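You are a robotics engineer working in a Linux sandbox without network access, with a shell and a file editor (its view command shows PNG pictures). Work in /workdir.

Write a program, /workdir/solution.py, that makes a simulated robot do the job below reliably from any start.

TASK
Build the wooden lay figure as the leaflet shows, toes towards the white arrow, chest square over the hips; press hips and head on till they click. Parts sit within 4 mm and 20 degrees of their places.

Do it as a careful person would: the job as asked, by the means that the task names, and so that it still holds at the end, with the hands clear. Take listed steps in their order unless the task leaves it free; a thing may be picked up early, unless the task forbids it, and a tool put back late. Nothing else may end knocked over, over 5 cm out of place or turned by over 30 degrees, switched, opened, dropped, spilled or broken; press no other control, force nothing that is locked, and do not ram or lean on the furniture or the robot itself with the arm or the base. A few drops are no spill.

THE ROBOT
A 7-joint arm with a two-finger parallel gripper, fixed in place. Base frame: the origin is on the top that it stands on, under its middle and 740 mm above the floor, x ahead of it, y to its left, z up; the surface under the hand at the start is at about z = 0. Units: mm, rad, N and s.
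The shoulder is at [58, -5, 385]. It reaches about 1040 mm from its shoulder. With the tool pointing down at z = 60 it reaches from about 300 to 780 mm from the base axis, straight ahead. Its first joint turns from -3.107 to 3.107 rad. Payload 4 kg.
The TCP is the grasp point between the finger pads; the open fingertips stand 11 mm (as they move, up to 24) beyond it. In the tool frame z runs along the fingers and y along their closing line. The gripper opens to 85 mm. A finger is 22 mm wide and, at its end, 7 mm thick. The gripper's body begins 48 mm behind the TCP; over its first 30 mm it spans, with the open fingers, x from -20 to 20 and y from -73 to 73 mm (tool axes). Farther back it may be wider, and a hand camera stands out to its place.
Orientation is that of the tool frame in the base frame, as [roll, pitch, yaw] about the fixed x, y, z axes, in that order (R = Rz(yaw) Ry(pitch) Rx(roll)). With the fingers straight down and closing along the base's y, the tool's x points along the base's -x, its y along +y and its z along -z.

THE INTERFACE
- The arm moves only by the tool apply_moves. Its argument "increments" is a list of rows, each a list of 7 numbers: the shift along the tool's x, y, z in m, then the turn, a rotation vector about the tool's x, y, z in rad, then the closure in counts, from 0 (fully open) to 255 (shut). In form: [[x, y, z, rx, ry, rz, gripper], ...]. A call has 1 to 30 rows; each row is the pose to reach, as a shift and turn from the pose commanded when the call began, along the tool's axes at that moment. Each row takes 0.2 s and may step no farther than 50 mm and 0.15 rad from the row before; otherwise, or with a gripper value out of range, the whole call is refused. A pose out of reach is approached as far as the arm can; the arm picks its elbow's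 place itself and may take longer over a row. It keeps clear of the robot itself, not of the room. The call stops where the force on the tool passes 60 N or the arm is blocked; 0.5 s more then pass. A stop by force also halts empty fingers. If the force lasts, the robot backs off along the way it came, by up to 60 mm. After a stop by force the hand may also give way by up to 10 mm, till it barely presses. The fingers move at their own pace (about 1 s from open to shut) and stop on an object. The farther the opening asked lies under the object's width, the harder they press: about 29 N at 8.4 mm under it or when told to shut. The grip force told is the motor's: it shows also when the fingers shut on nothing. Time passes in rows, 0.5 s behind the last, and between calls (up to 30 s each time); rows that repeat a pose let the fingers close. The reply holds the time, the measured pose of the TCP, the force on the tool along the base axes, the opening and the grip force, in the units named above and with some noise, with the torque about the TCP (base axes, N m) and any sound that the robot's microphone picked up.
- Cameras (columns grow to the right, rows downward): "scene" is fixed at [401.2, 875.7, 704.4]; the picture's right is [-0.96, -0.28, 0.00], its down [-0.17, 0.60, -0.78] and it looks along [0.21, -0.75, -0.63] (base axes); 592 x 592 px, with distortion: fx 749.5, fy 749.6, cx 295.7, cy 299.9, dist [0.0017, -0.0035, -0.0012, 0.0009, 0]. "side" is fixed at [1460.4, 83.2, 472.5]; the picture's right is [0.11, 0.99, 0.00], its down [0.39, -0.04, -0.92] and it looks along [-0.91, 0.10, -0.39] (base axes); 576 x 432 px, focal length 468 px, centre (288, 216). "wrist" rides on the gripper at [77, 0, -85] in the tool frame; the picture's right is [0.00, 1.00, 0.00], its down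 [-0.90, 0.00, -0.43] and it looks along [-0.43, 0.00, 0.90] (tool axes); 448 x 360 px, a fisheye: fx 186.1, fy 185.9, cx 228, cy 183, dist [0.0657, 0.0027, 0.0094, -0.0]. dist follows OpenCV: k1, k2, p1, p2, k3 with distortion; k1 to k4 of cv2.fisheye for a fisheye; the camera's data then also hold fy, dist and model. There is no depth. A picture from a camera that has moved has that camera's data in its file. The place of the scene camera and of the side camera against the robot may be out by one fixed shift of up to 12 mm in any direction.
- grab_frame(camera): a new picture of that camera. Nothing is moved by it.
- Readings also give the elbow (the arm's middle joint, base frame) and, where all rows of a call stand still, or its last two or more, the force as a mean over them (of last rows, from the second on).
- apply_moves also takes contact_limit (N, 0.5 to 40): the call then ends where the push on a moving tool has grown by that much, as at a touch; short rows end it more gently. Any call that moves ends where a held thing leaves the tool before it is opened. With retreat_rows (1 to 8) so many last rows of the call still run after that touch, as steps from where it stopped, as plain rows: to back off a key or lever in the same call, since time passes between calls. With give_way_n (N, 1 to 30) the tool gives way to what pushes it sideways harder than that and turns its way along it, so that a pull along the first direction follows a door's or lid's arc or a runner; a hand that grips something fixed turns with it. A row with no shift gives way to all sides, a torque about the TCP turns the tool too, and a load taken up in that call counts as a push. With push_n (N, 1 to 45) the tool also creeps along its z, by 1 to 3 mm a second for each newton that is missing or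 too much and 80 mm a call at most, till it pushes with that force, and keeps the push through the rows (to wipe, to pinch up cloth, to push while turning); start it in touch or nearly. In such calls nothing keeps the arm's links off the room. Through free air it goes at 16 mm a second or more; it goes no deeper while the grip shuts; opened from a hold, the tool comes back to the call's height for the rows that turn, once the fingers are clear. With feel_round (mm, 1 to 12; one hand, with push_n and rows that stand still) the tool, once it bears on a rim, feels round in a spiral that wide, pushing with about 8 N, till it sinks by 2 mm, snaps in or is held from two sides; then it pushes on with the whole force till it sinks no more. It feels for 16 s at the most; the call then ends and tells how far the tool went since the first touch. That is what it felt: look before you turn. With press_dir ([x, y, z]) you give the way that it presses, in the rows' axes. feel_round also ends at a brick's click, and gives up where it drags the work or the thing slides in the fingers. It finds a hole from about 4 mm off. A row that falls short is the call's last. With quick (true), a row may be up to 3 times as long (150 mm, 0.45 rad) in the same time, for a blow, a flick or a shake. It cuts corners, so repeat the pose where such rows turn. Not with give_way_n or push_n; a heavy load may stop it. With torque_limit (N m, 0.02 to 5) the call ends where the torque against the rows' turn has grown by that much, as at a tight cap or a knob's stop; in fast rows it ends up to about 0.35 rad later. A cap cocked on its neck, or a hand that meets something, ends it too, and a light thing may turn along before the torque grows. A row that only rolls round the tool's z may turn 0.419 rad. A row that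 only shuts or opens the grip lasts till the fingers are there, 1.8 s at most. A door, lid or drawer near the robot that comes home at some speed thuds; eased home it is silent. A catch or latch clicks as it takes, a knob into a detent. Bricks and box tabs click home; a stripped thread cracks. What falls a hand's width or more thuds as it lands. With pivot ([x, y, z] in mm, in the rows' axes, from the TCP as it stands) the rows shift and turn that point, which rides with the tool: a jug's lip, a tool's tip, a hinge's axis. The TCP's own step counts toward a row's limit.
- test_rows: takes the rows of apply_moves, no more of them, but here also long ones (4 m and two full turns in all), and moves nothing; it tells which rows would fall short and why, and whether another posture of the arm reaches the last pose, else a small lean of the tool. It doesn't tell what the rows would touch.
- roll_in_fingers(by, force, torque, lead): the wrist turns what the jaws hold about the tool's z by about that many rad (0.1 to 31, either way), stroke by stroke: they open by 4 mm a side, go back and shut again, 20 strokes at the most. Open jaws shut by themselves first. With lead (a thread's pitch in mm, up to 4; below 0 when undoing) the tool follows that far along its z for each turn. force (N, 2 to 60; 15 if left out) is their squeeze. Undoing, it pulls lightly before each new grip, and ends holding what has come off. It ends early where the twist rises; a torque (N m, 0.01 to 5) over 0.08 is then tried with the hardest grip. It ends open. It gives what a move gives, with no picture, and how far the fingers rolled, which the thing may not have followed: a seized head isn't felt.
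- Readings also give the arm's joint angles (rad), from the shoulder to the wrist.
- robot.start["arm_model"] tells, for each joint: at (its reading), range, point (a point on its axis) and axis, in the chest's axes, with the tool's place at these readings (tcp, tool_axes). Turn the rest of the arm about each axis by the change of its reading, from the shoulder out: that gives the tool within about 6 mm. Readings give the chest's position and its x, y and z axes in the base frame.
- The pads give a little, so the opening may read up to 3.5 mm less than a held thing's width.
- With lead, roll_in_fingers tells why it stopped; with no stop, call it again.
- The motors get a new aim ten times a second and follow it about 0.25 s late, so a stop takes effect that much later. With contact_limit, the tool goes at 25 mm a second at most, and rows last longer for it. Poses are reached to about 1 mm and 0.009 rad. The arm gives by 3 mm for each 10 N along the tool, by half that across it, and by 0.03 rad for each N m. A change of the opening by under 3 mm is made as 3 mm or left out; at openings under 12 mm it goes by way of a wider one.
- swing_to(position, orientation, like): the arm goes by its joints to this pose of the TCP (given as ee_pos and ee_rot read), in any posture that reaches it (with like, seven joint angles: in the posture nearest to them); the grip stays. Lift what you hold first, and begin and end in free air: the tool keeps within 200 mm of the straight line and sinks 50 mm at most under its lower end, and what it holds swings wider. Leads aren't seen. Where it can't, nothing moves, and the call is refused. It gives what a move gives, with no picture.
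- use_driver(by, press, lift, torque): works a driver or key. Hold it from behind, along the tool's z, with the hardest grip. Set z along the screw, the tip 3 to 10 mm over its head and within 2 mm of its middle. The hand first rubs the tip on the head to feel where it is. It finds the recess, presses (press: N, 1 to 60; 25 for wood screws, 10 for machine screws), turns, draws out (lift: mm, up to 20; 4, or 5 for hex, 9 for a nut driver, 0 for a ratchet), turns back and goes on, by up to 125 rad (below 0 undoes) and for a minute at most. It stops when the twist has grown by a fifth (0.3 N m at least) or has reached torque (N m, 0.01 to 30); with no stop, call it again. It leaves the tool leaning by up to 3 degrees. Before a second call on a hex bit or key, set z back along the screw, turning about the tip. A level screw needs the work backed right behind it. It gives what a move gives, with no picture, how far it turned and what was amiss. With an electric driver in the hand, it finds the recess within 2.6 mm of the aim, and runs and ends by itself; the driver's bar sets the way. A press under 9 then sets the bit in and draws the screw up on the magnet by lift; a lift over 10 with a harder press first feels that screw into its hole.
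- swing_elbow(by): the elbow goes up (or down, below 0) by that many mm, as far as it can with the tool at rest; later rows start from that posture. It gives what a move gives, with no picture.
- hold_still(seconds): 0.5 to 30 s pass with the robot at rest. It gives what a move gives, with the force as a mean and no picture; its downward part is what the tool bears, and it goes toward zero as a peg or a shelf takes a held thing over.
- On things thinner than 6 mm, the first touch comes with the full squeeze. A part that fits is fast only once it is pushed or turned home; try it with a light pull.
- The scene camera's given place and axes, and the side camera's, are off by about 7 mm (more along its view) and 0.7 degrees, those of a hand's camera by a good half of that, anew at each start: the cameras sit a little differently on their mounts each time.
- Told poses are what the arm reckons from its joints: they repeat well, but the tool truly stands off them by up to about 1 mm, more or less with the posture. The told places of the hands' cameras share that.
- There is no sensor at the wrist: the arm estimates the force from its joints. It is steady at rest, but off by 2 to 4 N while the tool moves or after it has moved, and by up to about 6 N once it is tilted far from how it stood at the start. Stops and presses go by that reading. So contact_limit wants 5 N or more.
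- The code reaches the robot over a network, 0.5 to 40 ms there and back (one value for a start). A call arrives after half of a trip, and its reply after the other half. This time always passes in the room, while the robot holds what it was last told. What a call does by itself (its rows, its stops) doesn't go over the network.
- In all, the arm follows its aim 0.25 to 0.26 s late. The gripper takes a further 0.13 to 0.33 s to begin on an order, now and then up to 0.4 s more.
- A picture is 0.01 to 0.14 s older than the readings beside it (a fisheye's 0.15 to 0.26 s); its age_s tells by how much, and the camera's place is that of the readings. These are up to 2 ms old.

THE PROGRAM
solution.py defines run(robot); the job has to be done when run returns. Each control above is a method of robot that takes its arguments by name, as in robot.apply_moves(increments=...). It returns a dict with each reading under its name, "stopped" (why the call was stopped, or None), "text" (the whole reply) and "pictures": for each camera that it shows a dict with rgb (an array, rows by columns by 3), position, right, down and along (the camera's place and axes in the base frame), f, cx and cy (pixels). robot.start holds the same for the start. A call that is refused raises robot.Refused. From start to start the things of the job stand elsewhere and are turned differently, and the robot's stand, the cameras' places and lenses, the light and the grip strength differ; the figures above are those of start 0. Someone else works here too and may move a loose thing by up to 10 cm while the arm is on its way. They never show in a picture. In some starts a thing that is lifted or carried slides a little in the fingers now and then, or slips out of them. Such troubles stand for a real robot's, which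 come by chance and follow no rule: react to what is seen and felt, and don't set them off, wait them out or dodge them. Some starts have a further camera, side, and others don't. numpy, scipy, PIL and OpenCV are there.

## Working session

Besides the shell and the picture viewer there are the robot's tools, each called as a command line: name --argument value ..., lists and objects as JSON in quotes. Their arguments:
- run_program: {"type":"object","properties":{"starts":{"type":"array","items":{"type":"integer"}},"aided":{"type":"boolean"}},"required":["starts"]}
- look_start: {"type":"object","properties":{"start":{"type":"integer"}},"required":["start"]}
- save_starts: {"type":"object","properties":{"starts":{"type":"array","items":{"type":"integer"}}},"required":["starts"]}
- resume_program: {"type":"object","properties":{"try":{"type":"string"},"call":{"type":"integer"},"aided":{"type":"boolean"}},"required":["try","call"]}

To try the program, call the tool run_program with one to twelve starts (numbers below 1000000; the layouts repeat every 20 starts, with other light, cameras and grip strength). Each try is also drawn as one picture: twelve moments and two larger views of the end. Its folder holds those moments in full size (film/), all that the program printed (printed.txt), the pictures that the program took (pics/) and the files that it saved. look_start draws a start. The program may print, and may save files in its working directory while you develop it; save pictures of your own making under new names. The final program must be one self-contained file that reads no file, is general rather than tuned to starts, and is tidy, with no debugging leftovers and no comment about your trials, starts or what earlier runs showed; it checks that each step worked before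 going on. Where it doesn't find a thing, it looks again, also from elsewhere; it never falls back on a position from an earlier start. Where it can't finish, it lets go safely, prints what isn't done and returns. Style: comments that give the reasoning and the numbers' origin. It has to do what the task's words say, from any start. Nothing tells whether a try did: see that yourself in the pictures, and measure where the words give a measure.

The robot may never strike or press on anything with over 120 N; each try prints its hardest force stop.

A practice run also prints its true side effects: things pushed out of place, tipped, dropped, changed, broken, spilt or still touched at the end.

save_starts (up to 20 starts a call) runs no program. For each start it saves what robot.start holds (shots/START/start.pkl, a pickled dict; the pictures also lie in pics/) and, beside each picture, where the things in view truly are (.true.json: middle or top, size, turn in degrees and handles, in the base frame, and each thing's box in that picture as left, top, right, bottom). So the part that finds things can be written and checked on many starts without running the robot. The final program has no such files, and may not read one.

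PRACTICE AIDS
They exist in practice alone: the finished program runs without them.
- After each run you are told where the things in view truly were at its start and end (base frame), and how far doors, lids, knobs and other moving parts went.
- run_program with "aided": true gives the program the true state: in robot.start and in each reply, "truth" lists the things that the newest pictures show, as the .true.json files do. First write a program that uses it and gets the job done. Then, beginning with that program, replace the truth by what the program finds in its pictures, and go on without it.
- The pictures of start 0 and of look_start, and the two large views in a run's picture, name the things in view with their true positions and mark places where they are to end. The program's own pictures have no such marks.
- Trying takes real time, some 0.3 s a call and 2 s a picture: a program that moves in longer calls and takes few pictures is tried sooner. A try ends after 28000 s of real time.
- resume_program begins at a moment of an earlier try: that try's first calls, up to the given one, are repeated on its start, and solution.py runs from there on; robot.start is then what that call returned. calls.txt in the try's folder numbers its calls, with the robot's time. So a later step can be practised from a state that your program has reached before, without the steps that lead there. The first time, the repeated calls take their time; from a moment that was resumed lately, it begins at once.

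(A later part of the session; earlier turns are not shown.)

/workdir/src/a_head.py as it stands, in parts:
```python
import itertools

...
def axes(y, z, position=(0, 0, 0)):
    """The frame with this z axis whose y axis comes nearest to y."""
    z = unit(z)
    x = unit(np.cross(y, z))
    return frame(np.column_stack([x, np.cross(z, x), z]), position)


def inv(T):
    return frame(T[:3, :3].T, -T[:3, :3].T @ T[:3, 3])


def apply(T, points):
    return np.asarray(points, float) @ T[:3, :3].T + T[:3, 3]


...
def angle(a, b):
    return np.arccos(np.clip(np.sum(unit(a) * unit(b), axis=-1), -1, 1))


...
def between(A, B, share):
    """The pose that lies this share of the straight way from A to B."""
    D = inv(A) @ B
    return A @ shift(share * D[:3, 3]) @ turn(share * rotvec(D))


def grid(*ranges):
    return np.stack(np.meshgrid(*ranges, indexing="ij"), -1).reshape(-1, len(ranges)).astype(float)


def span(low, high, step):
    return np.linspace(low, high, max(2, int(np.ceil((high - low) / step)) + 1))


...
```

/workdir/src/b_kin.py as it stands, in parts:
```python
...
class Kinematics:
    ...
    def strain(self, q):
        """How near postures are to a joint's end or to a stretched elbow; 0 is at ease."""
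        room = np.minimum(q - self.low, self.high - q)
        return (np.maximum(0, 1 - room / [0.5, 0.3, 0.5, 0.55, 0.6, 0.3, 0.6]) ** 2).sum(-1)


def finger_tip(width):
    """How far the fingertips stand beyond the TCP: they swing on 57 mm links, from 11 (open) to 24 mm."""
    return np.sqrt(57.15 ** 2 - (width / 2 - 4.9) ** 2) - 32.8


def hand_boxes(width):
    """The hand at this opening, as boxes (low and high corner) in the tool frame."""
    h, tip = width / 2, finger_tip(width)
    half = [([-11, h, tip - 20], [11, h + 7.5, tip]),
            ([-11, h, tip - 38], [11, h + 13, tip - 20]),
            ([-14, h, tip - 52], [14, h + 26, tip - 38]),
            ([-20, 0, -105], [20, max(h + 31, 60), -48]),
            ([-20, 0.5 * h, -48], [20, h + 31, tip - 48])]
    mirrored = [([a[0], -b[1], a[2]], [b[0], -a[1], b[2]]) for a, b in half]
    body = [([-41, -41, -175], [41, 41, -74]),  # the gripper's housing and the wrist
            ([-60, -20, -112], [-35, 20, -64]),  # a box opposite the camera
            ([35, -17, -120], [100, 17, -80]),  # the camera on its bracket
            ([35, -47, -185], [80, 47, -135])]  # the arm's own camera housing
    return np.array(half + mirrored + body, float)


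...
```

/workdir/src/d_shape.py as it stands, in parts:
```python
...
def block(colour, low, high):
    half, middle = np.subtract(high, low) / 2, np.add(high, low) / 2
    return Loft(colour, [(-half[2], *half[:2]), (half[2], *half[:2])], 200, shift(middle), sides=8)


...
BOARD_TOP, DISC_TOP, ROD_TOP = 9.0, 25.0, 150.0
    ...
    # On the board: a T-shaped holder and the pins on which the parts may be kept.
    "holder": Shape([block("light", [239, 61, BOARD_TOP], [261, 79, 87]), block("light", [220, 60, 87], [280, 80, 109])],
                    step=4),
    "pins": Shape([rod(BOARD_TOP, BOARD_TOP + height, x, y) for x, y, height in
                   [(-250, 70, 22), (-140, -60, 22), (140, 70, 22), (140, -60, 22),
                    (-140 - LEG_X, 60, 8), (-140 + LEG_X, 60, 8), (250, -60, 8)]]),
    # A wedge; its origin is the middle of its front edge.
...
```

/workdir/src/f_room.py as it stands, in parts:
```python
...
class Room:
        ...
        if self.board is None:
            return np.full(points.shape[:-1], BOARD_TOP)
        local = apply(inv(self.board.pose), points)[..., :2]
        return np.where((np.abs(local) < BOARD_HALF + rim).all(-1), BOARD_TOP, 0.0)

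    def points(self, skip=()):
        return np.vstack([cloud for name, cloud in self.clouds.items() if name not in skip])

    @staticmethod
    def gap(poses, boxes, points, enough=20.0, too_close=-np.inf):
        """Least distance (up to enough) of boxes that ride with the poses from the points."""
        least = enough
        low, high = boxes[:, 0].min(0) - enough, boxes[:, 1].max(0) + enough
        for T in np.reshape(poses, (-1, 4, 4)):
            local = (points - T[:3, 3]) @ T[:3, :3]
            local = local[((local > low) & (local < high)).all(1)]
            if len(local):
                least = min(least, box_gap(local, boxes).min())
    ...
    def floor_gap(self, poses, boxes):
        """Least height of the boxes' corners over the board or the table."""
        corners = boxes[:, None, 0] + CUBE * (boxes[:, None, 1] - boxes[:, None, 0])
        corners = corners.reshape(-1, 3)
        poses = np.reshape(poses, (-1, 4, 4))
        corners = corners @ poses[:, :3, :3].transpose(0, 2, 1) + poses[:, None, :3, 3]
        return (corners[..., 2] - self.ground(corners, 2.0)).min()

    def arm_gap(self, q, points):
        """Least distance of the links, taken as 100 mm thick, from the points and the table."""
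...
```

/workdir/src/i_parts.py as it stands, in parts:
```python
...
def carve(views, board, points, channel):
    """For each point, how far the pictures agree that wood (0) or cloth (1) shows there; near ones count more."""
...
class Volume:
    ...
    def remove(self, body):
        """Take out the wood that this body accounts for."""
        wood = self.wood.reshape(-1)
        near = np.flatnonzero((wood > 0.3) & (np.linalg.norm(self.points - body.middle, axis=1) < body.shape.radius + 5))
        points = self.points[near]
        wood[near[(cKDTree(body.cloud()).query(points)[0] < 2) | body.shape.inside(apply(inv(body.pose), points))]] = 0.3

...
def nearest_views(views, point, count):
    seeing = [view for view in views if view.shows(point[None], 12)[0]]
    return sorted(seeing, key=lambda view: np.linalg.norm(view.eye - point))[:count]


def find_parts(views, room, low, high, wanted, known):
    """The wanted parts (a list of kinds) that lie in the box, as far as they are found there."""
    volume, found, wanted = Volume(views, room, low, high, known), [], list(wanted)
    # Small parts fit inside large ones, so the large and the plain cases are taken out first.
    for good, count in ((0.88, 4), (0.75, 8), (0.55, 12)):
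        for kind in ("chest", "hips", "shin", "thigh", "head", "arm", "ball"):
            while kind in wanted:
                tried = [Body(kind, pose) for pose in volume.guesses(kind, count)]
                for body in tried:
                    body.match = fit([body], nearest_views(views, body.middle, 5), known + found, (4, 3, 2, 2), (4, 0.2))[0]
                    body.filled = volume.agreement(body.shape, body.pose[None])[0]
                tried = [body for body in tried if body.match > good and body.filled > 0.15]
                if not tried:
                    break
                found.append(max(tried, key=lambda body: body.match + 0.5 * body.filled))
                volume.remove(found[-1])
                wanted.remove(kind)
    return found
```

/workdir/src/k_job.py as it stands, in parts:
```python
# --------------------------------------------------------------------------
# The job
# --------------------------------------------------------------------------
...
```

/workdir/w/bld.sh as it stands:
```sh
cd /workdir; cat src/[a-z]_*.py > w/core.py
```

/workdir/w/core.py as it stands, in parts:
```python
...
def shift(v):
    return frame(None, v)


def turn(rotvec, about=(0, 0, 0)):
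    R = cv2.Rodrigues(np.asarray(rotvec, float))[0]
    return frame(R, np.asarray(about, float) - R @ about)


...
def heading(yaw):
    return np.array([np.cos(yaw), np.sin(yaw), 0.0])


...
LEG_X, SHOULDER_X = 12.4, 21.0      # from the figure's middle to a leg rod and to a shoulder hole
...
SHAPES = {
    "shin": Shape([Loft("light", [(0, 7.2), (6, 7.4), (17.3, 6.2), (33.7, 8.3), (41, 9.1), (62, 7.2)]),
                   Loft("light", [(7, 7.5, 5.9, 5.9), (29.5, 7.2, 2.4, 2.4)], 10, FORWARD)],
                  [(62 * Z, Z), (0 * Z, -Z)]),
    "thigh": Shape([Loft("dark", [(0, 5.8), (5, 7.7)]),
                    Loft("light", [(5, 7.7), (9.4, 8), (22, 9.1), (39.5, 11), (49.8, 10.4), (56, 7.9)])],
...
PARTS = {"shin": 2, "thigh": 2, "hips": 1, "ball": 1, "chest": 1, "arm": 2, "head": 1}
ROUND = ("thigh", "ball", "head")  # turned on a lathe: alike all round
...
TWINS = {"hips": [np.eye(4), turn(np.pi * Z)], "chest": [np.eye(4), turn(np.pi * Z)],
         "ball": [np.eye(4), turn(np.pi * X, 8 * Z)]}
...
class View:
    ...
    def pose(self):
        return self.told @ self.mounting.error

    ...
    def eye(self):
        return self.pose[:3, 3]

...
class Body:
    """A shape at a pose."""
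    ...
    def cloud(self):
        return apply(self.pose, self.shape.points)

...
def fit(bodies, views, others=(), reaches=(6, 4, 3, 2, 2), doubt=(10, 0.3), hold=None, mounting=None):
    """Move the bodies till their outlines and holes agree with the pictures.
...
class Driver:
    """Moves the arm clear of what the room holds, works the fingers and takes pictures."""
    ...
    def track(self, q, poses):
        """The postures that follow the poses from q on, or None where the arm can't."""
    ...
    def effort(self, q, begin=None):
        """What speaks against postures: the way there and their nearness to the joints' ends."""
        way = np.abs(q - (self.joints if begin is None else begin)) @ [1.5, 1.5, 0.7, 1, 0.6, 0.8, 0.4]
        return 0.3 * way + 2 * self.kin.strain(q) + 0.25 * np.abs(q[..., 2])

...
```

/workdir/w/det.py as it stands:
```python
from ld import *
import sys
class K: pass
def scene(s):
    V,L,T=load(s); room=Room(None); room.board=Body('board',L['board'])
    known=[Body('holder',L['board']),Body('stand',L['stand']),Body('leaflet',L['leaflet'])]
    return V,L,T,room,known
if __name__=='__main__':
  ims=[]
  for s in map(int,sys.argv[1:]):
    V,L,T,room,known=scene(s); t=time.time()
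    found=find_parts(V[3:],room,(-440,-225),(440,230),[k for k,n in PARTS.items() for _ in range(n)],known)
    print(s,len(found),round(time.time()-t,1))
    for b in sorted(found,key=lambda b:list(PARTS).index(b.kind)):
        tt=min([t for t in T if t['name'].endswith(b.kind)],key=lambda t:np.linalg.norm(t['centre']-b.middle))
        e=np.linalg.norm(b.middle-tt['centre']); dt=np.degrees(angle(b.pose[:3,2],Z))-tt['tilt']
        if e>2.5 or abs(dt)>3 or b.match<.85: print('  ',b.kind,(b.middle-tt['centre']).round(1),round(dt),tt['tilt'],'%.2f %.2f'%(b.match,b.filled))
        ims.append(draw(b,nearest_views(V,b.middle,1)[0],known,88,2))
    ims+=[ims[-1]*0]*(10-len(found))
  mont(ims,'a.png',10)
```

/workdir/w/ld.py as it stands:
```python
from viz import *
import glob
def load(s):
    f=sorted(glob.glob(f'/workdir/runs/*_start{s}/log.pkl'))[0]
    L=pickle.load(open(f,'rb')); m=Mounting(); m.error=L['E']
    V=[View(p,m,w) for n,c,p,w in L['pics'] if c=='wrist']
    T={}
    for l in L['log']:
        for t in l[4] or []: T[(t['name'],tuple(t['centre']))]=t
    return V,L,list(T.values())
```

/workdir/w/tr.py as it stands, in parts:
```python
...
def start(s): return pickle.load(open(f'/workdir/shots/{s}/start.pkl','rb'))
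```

View /workdir/w/a.png

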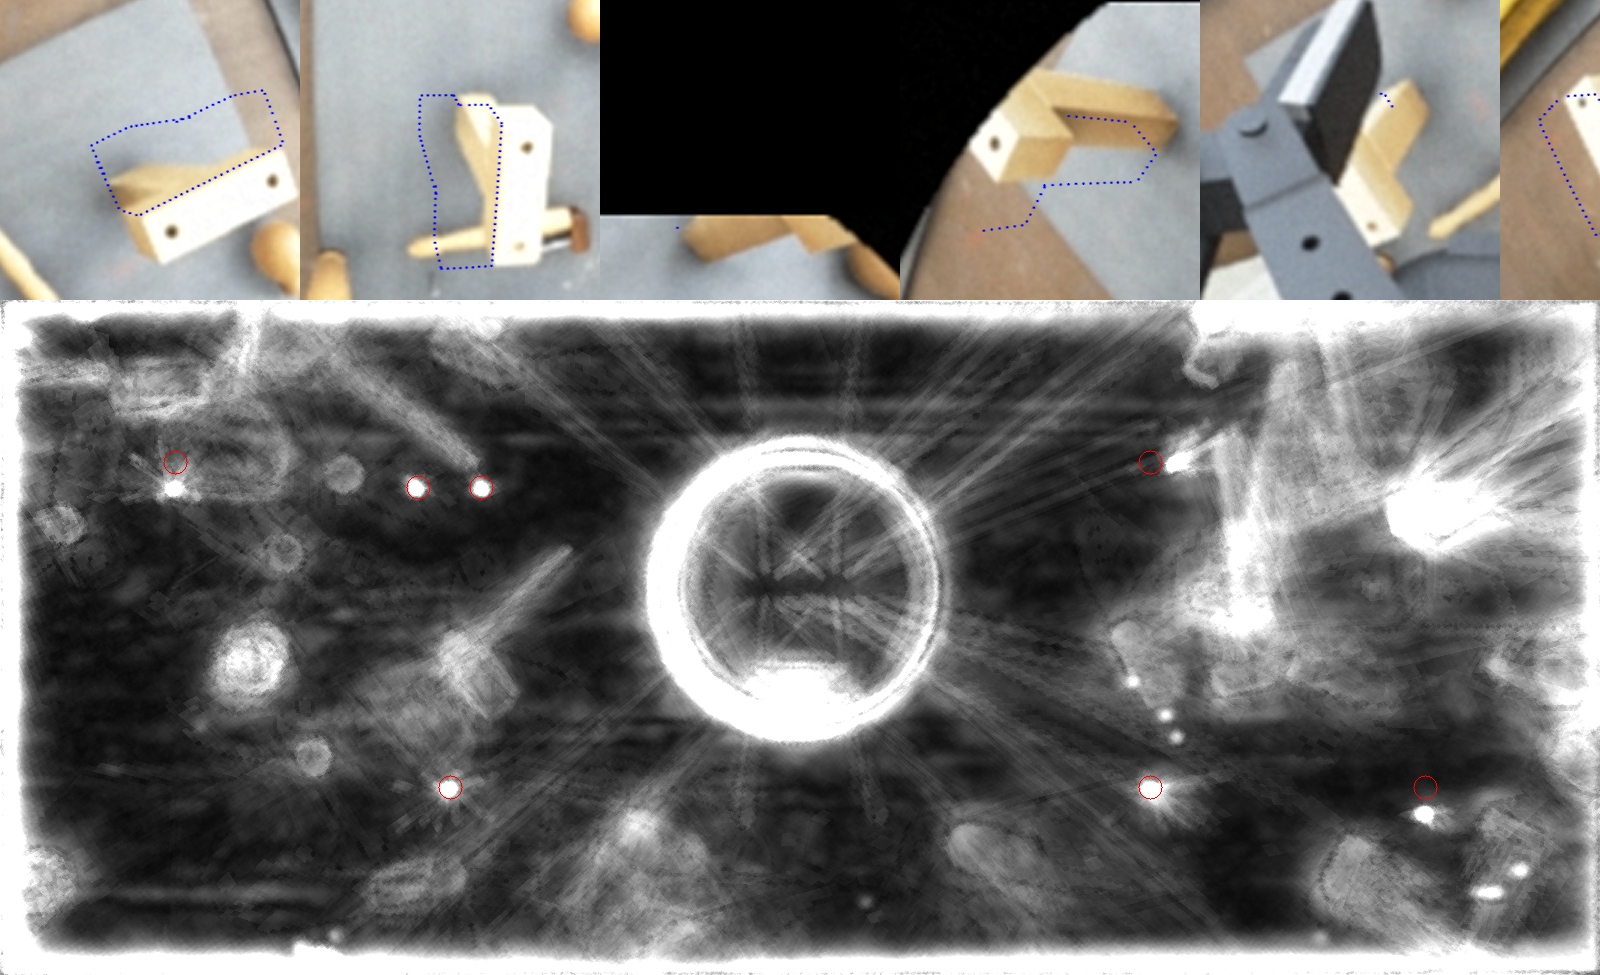

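```bash
cd /workdir; python3 - <<'E'
s=open('/workdir/src/d_shape.py').read()
s=s.replace('block("light", [239, 61, BOARD_TOP], [261, 79, 87]), block("light", [220, 60, 87], [280, 80, 109])','block("light", [240, 41, BOARD_TOP], [260, 59, 87]), block("light", [220, 40, 87], [280, 60, 109])')
s=s.replace("[(-250, 70, 22), (-140, -60, 22), (140, 70, 22), (140, -60, 22),","[(-250, 60, 22), (-140, -60, 22), (150, 70, 22), (140, -60, 22),").replace("(250, -60, 8)","(250, -70, 8)")
open('/workdir/src/d_shape.py','w').write(s)
s=open('/workdir/src/i_parts.py').read()
s=s.replace("query(points)[0] < 2)","query(points)[0] < 3)")
s=s.replace('''def find_parts(''','''def rivals(body):
    """Poses that fill nearly the same room as the body's, and so may be mistaken for it."""
    def over(about):
        return [turn(np.pi * axis, about) for axis in (X, Y)]
    if body.kind == "arm":
        others = [shift(Z * slide) @ end @ turn(Z * roll, 17.3 * X) for slide in (-6, 0, 6) for roll in (0, np.pi)
                  for end in (np.eye(4), turn(np.pi * X, -41 * Z))]
    elif body.kind == "shin":
        others = [turn(Z * roll) for roll in np.arange(1, 6) * np.pi / 3]
    elif body.kind in ("head", "ball"):
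        others = [turn(tilt * heading(k * np.pi / 2), body.shape.core[2] * Z) for tilt in (0.35, 0.8) for k in range(4)]
    else:
        others = over(body.shape.core[2] * Z if body.kind == "hips" else body.shape.middle)[:1]
    return [Body(body.kind, body.pose @ other) for other in others]


def best_fit(body, views, others):
    """Fit the body and its rivals to the pictures, and keep the pose that matches best."""
    for _ in range(2):
        tried = [body] + rivals(body)
        matches = [fit([one], views, others, (4, 3, 2, 2), (4, 0.2))[0] for one in tried]
        best = int(np.argmax(np.add(matches, 0.01 * (np.arange(len(tried)) == 0))))
        body.pose, body.match = tried[best].pose, matches[best]
        if best == 0:
            break
    return body


def find_parts(''')
s=s.replace('''                found.append(max(tried, key=lambda body: body.match + 0.5 * body.filled))
''','''                best = max(tried, key=lambda body: body.match + 0.5 * body.filled)
                found.append(best_fit(best, nearest_views(views, best.middle, 5), known + found))
''')
open('/workdir/src/i_parts.py','w').write(s)
E
sh w/bld.sh; cd w; (python3 det.py 0 1 24 27 > o1.txt &  python3 det.py 30 22 39 32 >o2.txt; wait); cat o1.txt o2.txt
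```

```text
0 10 23.9
   head [-0.2  0.   1.2] 3 96 0.89 0.28
1 10 19.9
   arm [0.3 1.2 2.4] 0 89 0.95 0.80
   head [1.1 1.7 2.1] 4 76 0.92 0.84
24 10 22.6
   ball [-0.4  1.1  1.6] 179 0 0.93 0.55
   head [-0.7 -1.   2.4] 10 77 0.90 0.77
27 10 21.5
   ball [-1.  -0.8 -0.3] 178 0 0.85 0.46
30 10 19.3
   shin [ 0.7 -2.   1.9] -1 88 0.94 0.73
   ball [ 0.7 -1.2  2. ] 178 0 1.00 0.78
   arm [ 2.3 -1.3  1.3] -1 89 0.92 0.67
   head [ 0.8 -0.9  1.6] -5 76 0.90 0.83
22 10 19.2
   ball [ 0.  -0.8  0.2] -10 39 0.97 0.59
39 10 20.7
   head [-0.3 -1.1  1. ] 5 74 0.92 0.79
32 10 20.7
   arm [-0.8  0.1 -0.6] 0 97 0.83 0.69
   head [-0.1 -0.2  0.7] 4 76 0.93 0.82
```

```bash
cd /workdir; git init -q 2>/dev/null; mv src/k_job.py src/k_survey.py; sed -i 's/^# The job$/# Looking the table over/' src/k_survey.py
cat > src/j_plan.py <<'E'
# --------------------------------------------------------------------------
# Choosing a grasp that serves both for taking a part up and for setting it down
# --------------------------------------------------------------------------

ALL_ROUND = [heading(yaw) for yaw in np.arange(24) * np.pi / 12]
# Where a part can be pinched: (middle between the pads, closing lines, width, cost).
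PINCHES = {
    "shin": [(41 * Z, ALL_ROUND, 18.2, 0)],
    "thigh": [(41 * Z, ALL_ROUND, 22.0, 0)],
    "hips": [(9 * Z, [X, -X], 52.2, 0), (9 * Z, [Y, -Y], 31.4, 0)],
    "ball": [(8 * Z, ALL_ROUND, 26.0, 0)],
    "chest": [(40 * Z, [Y, -Y], 34.6, 0), (40 * Z, [X, -X], 56.8, 0.8)],
    "arm": [([8, 0, 4], [X, -X], 27.0, 0), ([5, 0, 5.7], [Y, -Y], 11.4, 0), ([17.3, 0, -52], [X, -X], 12.4, 0.5)],
    "head": [(27 * Z, ALL_ROUND, 28.2, 0)],
}
# Where on the pad the pinch lies: (back from the tip, off the pad's middle, cost). Near an edge it holds worse.
PADS = [(depth, side, deep + 0.05 * abs(side)) for depth, deep in ((11, 0), (7.5, 0.15), (5, 0.45), (3.5, 0.9))
        for side in (0, -3.5, 3.5, -7, 7)]
BACK_OFF = 45.0  # mm behind a grasp from which the hand comes in along its fingers
HOVER = 40.0     # mm over a part's way in at which the swings begin and end


class Place:
    """Where a part is to go: the poses that will do, and how far it slides down into them.

    drop is how far above its seat the part may be let go, where the fingers have no room lower down.
    """

    def __init__(self, poses, depth=0.0, drop=0.0):
        self.poses, self.depth, self.drop = np.array(poses), depth, drop


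class Stop:
    """One end of a move: the tool's pose at the part, the posture that it swings to, and the open width."""

    def __init__(self, cost, tool, posture, opening):
        self.cost, self.tool, self.posture, self.opening = cost, tool, posture, opening


class Plan:
    def __init__(self, part, grasp, width, pick, place, goal, put):
        self.part, self.grasp, self.width, self.pick = part, grasp, width, pick
        self.place, self.goal, self.put = place, goal, put


@functools.lru_cache(maxsize=None)
def grasp_table(kind):
    """Tool poses in the part's frame, with their widths and costs."""
    leans = np.array([turn(Y * lean) for lean in np.arange(48) * np.pi / 24])
    poses, widths, costs = [], [], []
    for middle, closings, width, cost in PINCHES[kind]:
        for closing, (depth, side, extra) in itertools.product(closings, PADS):
            poses.append(axes(closing, -Z, middle) @ leans @ shift([side, 0, depth - finger_tip(width)]))
            widths += [width] * len(leans)
            costs += [cost + extra] * len(leans)
    return np.concatenate(poses), np.array(widths), np.array(costs)


def swept(width, back):
    """The room that the hand takes while it moves this far along its fingers."""
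    return hand_boxes(width) - [[0, 0, back], [0, 0, 0]]


def tight(gap):
    """The cost of passing something at this distance (mm)."""
    return 3.0 / gap - 3.0 / 8 if gap < 8 else 0.0


class Planner:
    LEAST_GAP = 1.5    # mm: about what the pictures and the arm may be off together
    LEAST_FLOOR = 1.0

    def __init__(self, driver):
        self.driver, self.room, self.kin = driver, driver.room, driver.kin

    def rough_cost(self, tools):
        """A quick rating of tool poses: upright is best; infinite where they are plainly out of reach."""
        reach = np.linalg.norm(tools[..., :3, 3] - self.kin.wrist * tools[..., :3, 2] - self.kin.points[1], axis=-1)
        stretch = reach / (self.kin.upper + self.kin.fore)
        cost = 0.4 * angle(tools[..., :3, 2], -Z) + 2 * np.abs(tools[..., 2, 1]) + 8 * np.maximum(stretch - 0.9, 0)
        possible = (stretch > 0.33) & (stretch < 0.985) & (tools[..., 2, 2] < 0.05) & (np.abs(tools[..., 2, 1]) < 0.45)
        return np.where(possible, cost, np.inf)

    def posture_for(self, poses, points):
        """The easiest posture at the first pose from which the arm can follow the others: (cost, posture)."""
        postures = self.kin.postures(poses[0])
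        for q in postures[np.argsort(self.driver.effort(postures))][:4]:
            way = self.driver.track(q, poses)
            if way is not None and self.room.arm_gap(way, points) > 12:
                return 2 * self.kin.strain(way).max() + 0.25 * abs(q[2]), q
        return None

    def pick(self, part, tool, width, lift, points, near):
        """How the part is taken with the tool at this pose and lifted, or None."""
        floor = self.room.floor_gap(tool, hand_boxes(width))
        if floor < self.LEAST_FLOOR:
            return None
        own, best = part.cloud(), (np.inf, None)
        for spare in (6.0, 4.0, 2.5):
            boxes = swept(width + 2 * spare, BACK_OFF)
            gap = min(self.room.gap(tool, boxes, near, 8), self.room.gap(tool, boxes, own, 8) + 1.0)
            if gap > self.LEAST_GAP and self.room.floor_gap(tool, boxes) > self.LEAST_FLOOR:
                best = min(best, (tight(gap), width + 2 * spare))
        rising = [shift(Z * height) @ tool for height in span(0, lift, 10)]
        if best[1] is None or self.room.gap(rising, hand_boxes(width), near, 8, self.LEAST_GAP) < self.LEAST_GAP:
            return None
        found = self.posture_for([tool @ shift(-BACK_OFF * Z), tool, rising[-1]], points)
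        return found and Stop(best[0] + 0.3 * tight(floor) + found[0], tool, found[1], best[1])

    def put(self, kind, goal, place, grasp, width, points, near):
        """How the part is brought down to goal and let go, or None."""
        own, best = apply(goal, SHAPES[kind].points), None
        for drop in np.arange(0, place.drop + 0.1, 2.0):
            tool = shift(Z * drop) @ goal @ grasp
            sinking = [shift(Z * height) @ tool for height in span(0, place.depth + HOVER - drop, 10)]
            if self.room.floor_gap(tool, hand_boxes(width + 7)) < self.LEAST_FLOOR:
                continue
            gap = self.room.gap(tool, swept(width + 7, BACK_OFF), near, 8)
            if gap > self.LEAST_GAP:
                gap = min(gap, self.room.gap(sinking, hand_boxes(width), near, 8, self.LEAST_GAP),
                          self.room.gap(tool, swept(width + 7, BACK_OFF), own, 8) + 1.0)
            if gap > self.LEAST_GAP and (best is None or tight(gap) + 0.1 * drop < best[0]):
                best = (tight(gap) + 0.1 * drop, tool, sinking[-1])
        found = best and self.posture_for([best[2], between(best[2], best[1], 0.5), best[1], best[1] @ shift(-BACK_OFF * Z)], points)
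        return found and Stop(best[0] + found[0], best[1], found[1], width + 7)

    def plan(self, part, places, lift=HOVER, patience=1500):
        """The cheapest way found to bring the part to one of the places in one grasp, or None."""
        grasps, widths, costs = grasp_table(part.kind)
        goals = [(place, goal) for place in places for goal in place.poses]
        tools = part.pose @ grasps
        first = costs + self.rough_cost(tools)
        keep = np.flatnonzero(np.isfinite(first))
        second = np.array([self.rough_cost(goal @ grasps[keep]) for _, goal in goals]).T
        bound = first[keep] + second.min(1)
        points = self.room.points([part])
        near_pick, near_put = (self.room.around(points, spots) for spots in ([part.middle], [goal[:3, 3] for _, goal in goals]))
        best, work = (np.inf, None), 0
        for k in np.argsort(bound):
            i = keep[k]
            if bound[k] >= best[0] or work > patience:
                break
            if self.room.floor_gap(tools[i], hand_boxes(widths[i])) < self.LEAST_FLOOR:
                continue
            pick = False
            for j in np.argsort(second[k])[:8]:
                if pick is None or first[i] + second[k, j] + (pick.cost if pick else 0) >= best[0]:
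                    break
                work += 1
                put = self.put(part.kind, goals[j][1], goals[j][0], grasps[i], widths[i], points, near_put)
                if put:
                    pick = pick or self.pick(part, tools[i], widths[i], lift, points, near_pick)
                if put and pick and first[i] + second[k, j] + pick.cost + put.cost < best[0]:
                    best = (first[i] + second[k, j] + pick.cost + put.cost,
                            Plan(part, grasps[i], widths[i], pick, *goals[j], put))
                    best[1].cost, patience = best[0], min(patience, work + 150)
        return best[1]


E
python3 - <<'E'
s=open('/workdir/src/a_head.py').read()
s=s.replace("import itertools","import functools\nimport itertools")
open('/workdir/src/a_head.py','w').write(s)
s=open('/workdir/src/b_kin.py').read()
s=s.replace("def hand_boxes(width)","@functools.lru_cache(maxsize=None)\ndef hand_boxes(width)")
open('/workdir/src/b_kin.py','w').write(s)
s=open('/workdir/src/f_room.py').read()
s=s.replace('''    @staticmethod
    def gap(''','''    def note(self, *bodies):
        for body in bodies:
            self.clouds[body] = body.cloud()

    @staticmethod
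    def around(points, spots):
        """The points that a hand working at one of the spots could meet."""
        return points[cKDTree(spots).query(points)[0] < 290]

    @staticmethod
    def gap(''')
open('/workdir/src/f_room.py','w').write(s)
s=open('/workdir/src/i_parts.py').read()
s+='''

def find_cloth(views, board):
    """Points all over the yellow shirts, and over the thin board that sticks out 30 mm under a folded one."""
    ticks = np.arange(-680, 681, 8.0), np.arange(-230, 380, 8.0), np.arange(4, 121, 8.0)
    points = apply(board.pose, grid(*ticks))
    cloth = carve(views, board, points, 1).reshape([len(t) for t in ticks]) > 0.7
    # Cloth lies on the table, so nothing counts that has no cloth under it.
    cloth &= ndimage.binary_opening(cloth[..., :3].any(2), np.ones((3, 3)))[..., None]
    cloth = np.flip(np.logical_or.accumulate(np.flip(cloth, 2), 2), 2)
    return points[(cloth & ~ndimage.binary_erosion(cloth)).ravel()]


'''
open('/workdir/src/i_parts.py','w').write(s)
E
sh w/bld.sh; cd w; cat > pl.py <<'E'
from det import *
import os
class R:
    def __init__(s,st): s.start=st
def world(s):
    V,L,T,room,known=scene(s)
    d=Driver(R(start(s%20))); d.room.board=room.board
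    f=f'parts{s}.pkl'
    if not os.path.exists(f):
        found=find_parts(V[3:],room,(-440,-225),(440,230),[k for k,n in PARTS.items() for _ in range(n)],known)
        pickle.dump(([(b.kind,b.pose) for b in found],find_cloth(V[3:],room.board)),open(f,'wb'))
    P,C=pickle.load(open(f,'rb')); parts=[Body(*p) for p in P]
    d.room.note(*known,Body('pins',L['board']),*parts); d.room.clouds['cloth']=C
    return d,parts,known[1]
if __name__=='__main__':
  for s in map(int,sys.argv[1:]):
    d,parts,stand=world(s); pl=Planner(d); S=stand.pose
    print('start',s,len(d.room.points()))
    def yaws(T,k): return [T@turn(Z*a) for a in np.arange(24)*np.pi/12] if k in ROUND else [T@t for t in TWINS.get(k,[np.eye(4)])]
    for k,locs,depth,drop in [('shin',[shift([x,0,25]) for x in(-LEG_X,LEG_X)],125,4),('thigh',[shift([x,0,87]) for x in(-LEG_X,LEG_X)],63,4),('hips',[shift(Z*143)],7,0),('ball',[shift(Z*171)],74,8),('chest',[shift(Z*187)],58,4),
        ('arm',[shift([21,0,237]),shift([-21,0,237])@turn(Z*np.pi)],22,12),('head',[shift(Z*237)],8,0)]:
        places=[Place(yaws(S@l,k),depth,drop) for l in locs]
        for b in [b for b in parts if b.kind==k]:
            if k in ROUND:
                if k=='ball' and b.pose[2,2]<0: b.pose=b.pose@TWINS['ball'][1]
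                if abs(b.pose[2,2])<.99: b.pose=axes(Z,b.pose[:3,2],b.pose[:3,3])
            t=time.time(); p=pl.plan(b,places); t=time.time()-t
            if p:
                c=inv(p.grasp); 
                print('  %-5s %.1fs cost %.2f (pick %.2f put %.2f) lean pick %d put %d drop %d open %.0f w %.0f'%(k,t,p.cost,p.pick.cost,p.put.cost,np.degrees(angle(p.pick.tool[:3,2],-Z)),np.degrees(angle(p.put.tool[:3,2],-Z)),(p.put.tool@inv(p.grasp))[2,3]-p.goal[2,3]+.1,p.pick.opening,p.width),(inv(S)@p.put.tool)[:3,2].round(2))
                places.remove(p.place); b.pose=p.goal
            else: print('  ',k,'NONE %.1fs'%t); b.pose=places.pop().poses[0]
            d.room.note(b)
E
(python3 pl.py 0 1 24 27 > o1.txt &  python3 pl.py 30 22 39 32 >o2.txt; wait); cat o1.txt o2.txt
```

```text
start 0 26382
  shin  3.5s cost 1.03 (pick 0.05 put 0.67) lean pick 22 put 22 drop 0 open 30 w 18 [ 0.38 -0.   -0.92]
  shin  6.0s cost 3.22 (pick 1.19 put 1.54) lean pick 22 put 22 drop 0 open 30 w 18 [-0.33 -0.19 -0.92]
  thigh 6.0s cost 0.34 (pick 0.05 put 0.28) lean pick 0 put 0 drop 0 open 34 w 22 [-0.  0. -1.]
  thigh 4.8s cost 0.44 (pick 0.05 put 0.28) lean pick 7 put 7 drop 0 open 34 w 22 [-0.13  0.   -0.99]
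   hips NONE 0.0s
  ball  7.3s cost 1.31 (pick 0.20 put 0.65) lean pick 0 put 0 drop 4 open 38 w 26 [-0.  0. -1.]
  chest 1.5s cost 0.37 (pick 0.05 put 0.29) lean pick 0 put 0 drop 0 open 47 w 35 [-0.  0. -1.]
  arm   7.3s cost 5.29 (pick 0.60 put 2.99) lean pick 13 put 74 drop 8 open 39 w 27 [ 0.   -0.97 -0.26]
  arm   6.3s cost 4.53 (pick 0.54 put 2.13) lean pick 51 put 37 drop 12 open 39 w 27 [ 0.   -0.61 -0.79]
  head  4.5s cost 1.38 (pick 0.24 put 0.30) lean pick 24 put 74 drop 0 open 40 w 28 [-0.84  0.48 -0.26]
start 1 26165
  shin  3.5s cost 1.25 (pick 0.22 put 0.71) lean pick 22 put 22 drop 0 open 30 w 18 [-0.38 -0.   -0.92]
  shin  2.2s cost 1.44 (pick 0.25 put 0.87) lean pick 22 put 22 drop 0 open 30 w 18 [ 0.38 -0.   -0.92]
  thigh 3.2s cost 0.63 (pick 0.09 put 0.53) lean pick 0 put 0 drop 0 open 34 w 22 [ 0. -0. -1.]
  thigh 1.6s cost 0.79 (pick 0.05 put 0.41) lean pick 23 put 22 drop 0 open 34 w 22 [-0.38  0.   -0.92]
   hips NONE 6.7s
  ball  6.3s cost 1.86 (pick 0.52 put 1.17) lean pick 0 put 0 drop 6 open 38 w 26 [ 0. -0. -1.]
  chest 6.1s cost 0.66 (pick 0.17 put 0.48) lean pick 0 put 0 drop 0 open 47 w 35 [ 0. -0. -1.]
   arm NONE 0.0s
  arm   6.0s cost 4.85 (pick 0.74 put 1.95) lean pick 13 put 75 drop 10 open 39 w 27 [-0.   -0.97 -0.26]
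   head NONE 15.7s
start 24 26352
  shin  2.4s cost 1.04 (pick 0.05 put 0.66) lean pick 22 put 22 drop 0 open 30 w 18 [-0.37 -0.1  -0.92]
   shin NONE 1.4s
  thigh 5.6s cost 0.62 (pick 0.19 put 0.41) lean pick 0 put 0 drop 0 open 34 w 22 [ 0. -0. -1.]
  thigh 1.6s cost 0.80 (pick 0.05 put 0.41) lean pick 21 put 22 drop 0 open 34 w 22 [ 0.38  0.   -0.92]
  hips  5.9s cost 2.33 (pick 0.35 put 1.09) lean pick 45 put 52 drop 0 open 64 w 52 [-0.   -0.79 -0.61]
  ball  6.8s cost 2.33 (pick 0.64 put 0.76) lean pick 28 put 30 drop 4 open 38 w 26 [-0.43  0.25 -0.87]
  chest 5.3s cost 0.62 (pick 0.17 put 0.41) lean pick 0 put 0 drop 0 open 47 w 35 [ 0. -0. -1.]
   arm NONE 2.5s
  arm   1.9s cost 6.37 (pick 0.81 put 3.17) lean pick 25 put 67 drop 12 open 39 w 27 [-0.   -0.92 -0.38]
  head  4.7s cost 1.23 (pick 0.19 put 0.28) lean pick 4 put 82 drop 0 open 40 w 28 [-0.99 -0.   -0.13]
start 27 26017
  shin  3.5s cost 1.20 (pick 0.17 put 0.70) lean pick 23 put 22 drop 0 open 30 w 18 [ 0.37 -0.1  -0.92]
  shin  2.4s cost 1.24 (pick 0.05 put 0.84) lean pick 23 put 22 drop 2 open 30 w 18 [-0.38  0.   -0.92]
  thigh 2.0s cost 0.76 (pick 0.05 put 0.61) lean pick 6 put 7 drop 0 open 34 w 22 [ 0.09  0.09 -0.99]
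   thigh NONE 14.9s
   hips NONE 0.0s
  ball  6.7s cost 1.53 (pick 0.37 put 0.66) lean pick 1 put 0 drop 4 open 38 w 26 [ 0. -0. -1.]
  chest 2.2s cost 0.34 (pick 0.05 put 0.29) lean pick 0 put 0 drop 0 open 47 w 35 [ 0. -0. -1.]
   arm NONE 4.7s
   arm NONE 0.0s
  head  7.8s cost 2.37 (pick 0.31 put 0.28) lean pick 24 put 52 drop 0 open 40 w 28 [ 0.56  0.56 -0.61]
start 30 26187
  shin  2.9s cost 0.91 (pick 0.05 put 0.54) lean pick 22 put 22 drop 0 open 30 w 18 [ 0.37  0.1  -0.92]
   shin NONE 0.0s
  thigh 6.3s cost 0.33 (pick 0.05 put 0.28) lean pick 0 put 0 drop 0 open 34 w 22 [ 0.  0. -1.]
  thigh 1.8s cost 0.66 (pick 0.05 put 0.28) lean pick 22 put 22 drop 0 open 34 w 22 [ 0.38 -0.   -0.92]
  hips  5.9s cost 1.44 (pick 0.13 put 0.47) lean pick 38 put 60 drop 0 open 64 w 52 [-0.   -0.87 -0.5 ]
  ball  6.6s cost 1.47 (pick 0.37 put 0.93) lean pick 2 put 0 drop 6 open 38 w 26 [ 0.  0. -1.]
  chest 2.7s cost 0.35 (pick 0.05 put 0.29) lean pick 0 put 0 drop 0 open 47 w 35 [ 0.  0. -1.]
   arm NONE 4.7s
   arm NONE 0.0s
  head  2.8s cost 5.12 (pick 1.50 put 0.60) lean pick 24 put 89 drop 0 open 33 w 28 [ 1.  0. -0.]
start 22 26146
  shin  3.3s cost 1.12 (pick 0.05 put 0.75) lean pick 22 put 22 drop 2 open 30 w 18 [ 0.37  0.1  -0.92]
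  shin  2.7s cost 1.20 (pick 0.05 put 0.84) lean pick 22 put 22 drop 2 open 30 w 18 [-0.38  0.   -0.92]
   thigh NONE 3.6s
   thigh NONE 5.7s
   hips NONE 5.8s
  ball  6.2s cost 1.59 (pick 0.28 put 0.66) lean pick 28 put 0 drop 4 open 38 w 26 [-0. -0. -1.]
  chest 2.3s cost 0.45 (pick 0.05 put 0.29) lean pick 7 put 7 drop 0 open 47 w 35 [ 0.13 -0.   -0.99]
   arm NONE 2.4s
   arm NONE 0.0s
   head NONE 3.4s
start 39 25699
  shin  1.5s cost 1.03 (pick 0.05 put 0.66) lean pick 22 put 22 drop 0 open 30 w 18 [ 0.38 -0.   -0.92]
  shin  2.2s cost 1.00 (pick 0.05 put 0.63) lean pick 22 put 22 drop 0 open 30 w 18 [-0.38  0.   -0.92]
  thigh 4.8s cost 0.33 (pick 0.05 put 0.28) lean pick 0 put 0 drop 0 open 34 w 22 [-0.  0. -1.]
  thigh 3.3s cost 0.35 (pick 0.05 put 0.28) lean pick 1 put 0 drop 0 open 34 w 22 [-0.  0. -1.]
  hips  7.5s cost 2.60 (pick 0.53 put 0.77) lean pick 47 put 45 drop 0 open 64 w 52 [-0.   -0.71 -0.71]
  ball  7.0s cost 1.54 (pick 0.32 put 0.65) lean pick 6 put 7 drop 4 open 38 w 26 [-0.11 -0.07 -0.99]
  chest 1.5s cost 0.36 (pick 0.05 put 0.29) lean pick 0 put 0 drop 0 open 47 w 35 [-0.  0. -1.]
  arm   4.7s cost 5.52 (pick 0.63 put 3.35) lean pick 13 put 75 drop 12 open 39 w 27 [ 0.   -0.97 -0.26]
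   arm NONE 0.1s
  head  4.9s cost 1.07 (pick 0.09 put 0.28) lean pick 4 put 74 drop 0 open 40 w 28 [ 0.68 -0.68 -0.26]
start 32 26657
  shin  1.1s cost 1.21 (pick 0.17 put 0.70) lean pick 22 put 22 drop 0 open 30 w 18 [-0.37  0.1  -0.92]
   shin NONE 0.0s
  thigh 2.2s cost 0.77 (pick 0.17 put 0.49) lean pick 7 put 7 drop 0 open 34 w 22 [-0.09 -0.09 -0.99]
  thigh 5.2s cost 1.36 (pick 0.17 put 0.91) lean pick 7 put 7 drop 0 open 34 w 22 [-0.11 -0.07 -0.99]
   hips NONE 2.2s
  ball  6.6s cost 1.76 (pick 0.53 put 0.65) lean pick 5 put 7 drop 4 open 38 w 26 [-0.11 -0.07 -0.99]
  chest 2.2s cost 0.36 (pick 0.05 put 0.29) lean pick 0 put 0 drop 0 open 47 w 35 [-0.  0. -1.]
  arm   3.3s cost 8.64 (pick 3.03 put 3.27) lean pick 28 put 59 drop 12 open 32 w 27 [-0.   -0.87 -0.5 ]
   arm NONE 1.7s
  head  4.9s cost 1.09 (pick 0.11 put 0.28) lean pick 4 put 74 drop 0 open 40 w 28 [ 0.68 -0.68 -0.26]
```

```bash
cd /workdir; ls src; grep -n "def \|^class " src/j_plan.py src/i_parts.py | head -50
```

```text
a_head.py
b_kin.py
d_shape.py
e_view.py
f_room.py
g_drive.py
h_find.py
i_parts.py
j_plan.py
k_survey.py
src/j_plan.py:23:class Place:
src/j_plan.py:29:    def __init__(self, poses, depth=0.0, drop=0.0):
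src/j_plan.py:33:class Stop:
src/j_plan.py:36:    def __init__(self, cost, tool, posture, opening):
src/j_plan.py:40:class Plan:
src/j_plan.py:41:    def __init__(self, part, grasp, width, pick, place, goal, put):
src/j_plan.py:47:def grasp_table(kind):
src/j_plan.py:59:def swept(width, back):
src/j_plan.py:64:def tight(gap):
src/j_plan.py:69:class Planner:
src/j_plan.py:73:    def __init__(self, driver):
src/j_plan.py:76:    def rough_cost(self, tools):
src/j_plan.py:84:    def posture_for(self, poses, points):
src/j_plan.py:93:    def pick(self, part, tool, width, lift, points, near):
src/j_plan.py:110:    def put(self, kind, goal, place, grasp, width, points, near):
src/j_plan.py:127:    def plan(self, part, places, lift=HOVER, patience=1500):
src/i_parts.py:1:def colour_maps(view, board):
src/i_parts.py:33:def carve(views, board, points, channel):
src/i_parts.py:43:def rest_poses(kind):
src/i_parts.py:53:class Volume:
src/i_parts.py:58:    def __init__(self, views, room, low, high, known):
src/i_parts.py:70:    def remove(self, body):
src/i_parts.py:77:    def at(self, points, order):
src/i_parts.py:81:    def agreement(self, shape, poses, order=1):
src/i_parts.py:87:    def guesses(self, kind, count):
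src/i_parts.py:108:    def polish(self, shape, pose):
src/i_parts.py:118:def pose_gap(kind, pose, poses):
src/i_parts.py:127:def nearest_views(views, point, count):
src/i_parts.py:132:def rivals(body):
src/i_parts.py:134:    def over(about):
src/i_parts.py:148:def best_fit(body, views, others):
src/i_parts.py:160:def find_parts(views, room, low, high, wanted, known):
src/i_parts.py:181:def find_cloth(views, board):
```

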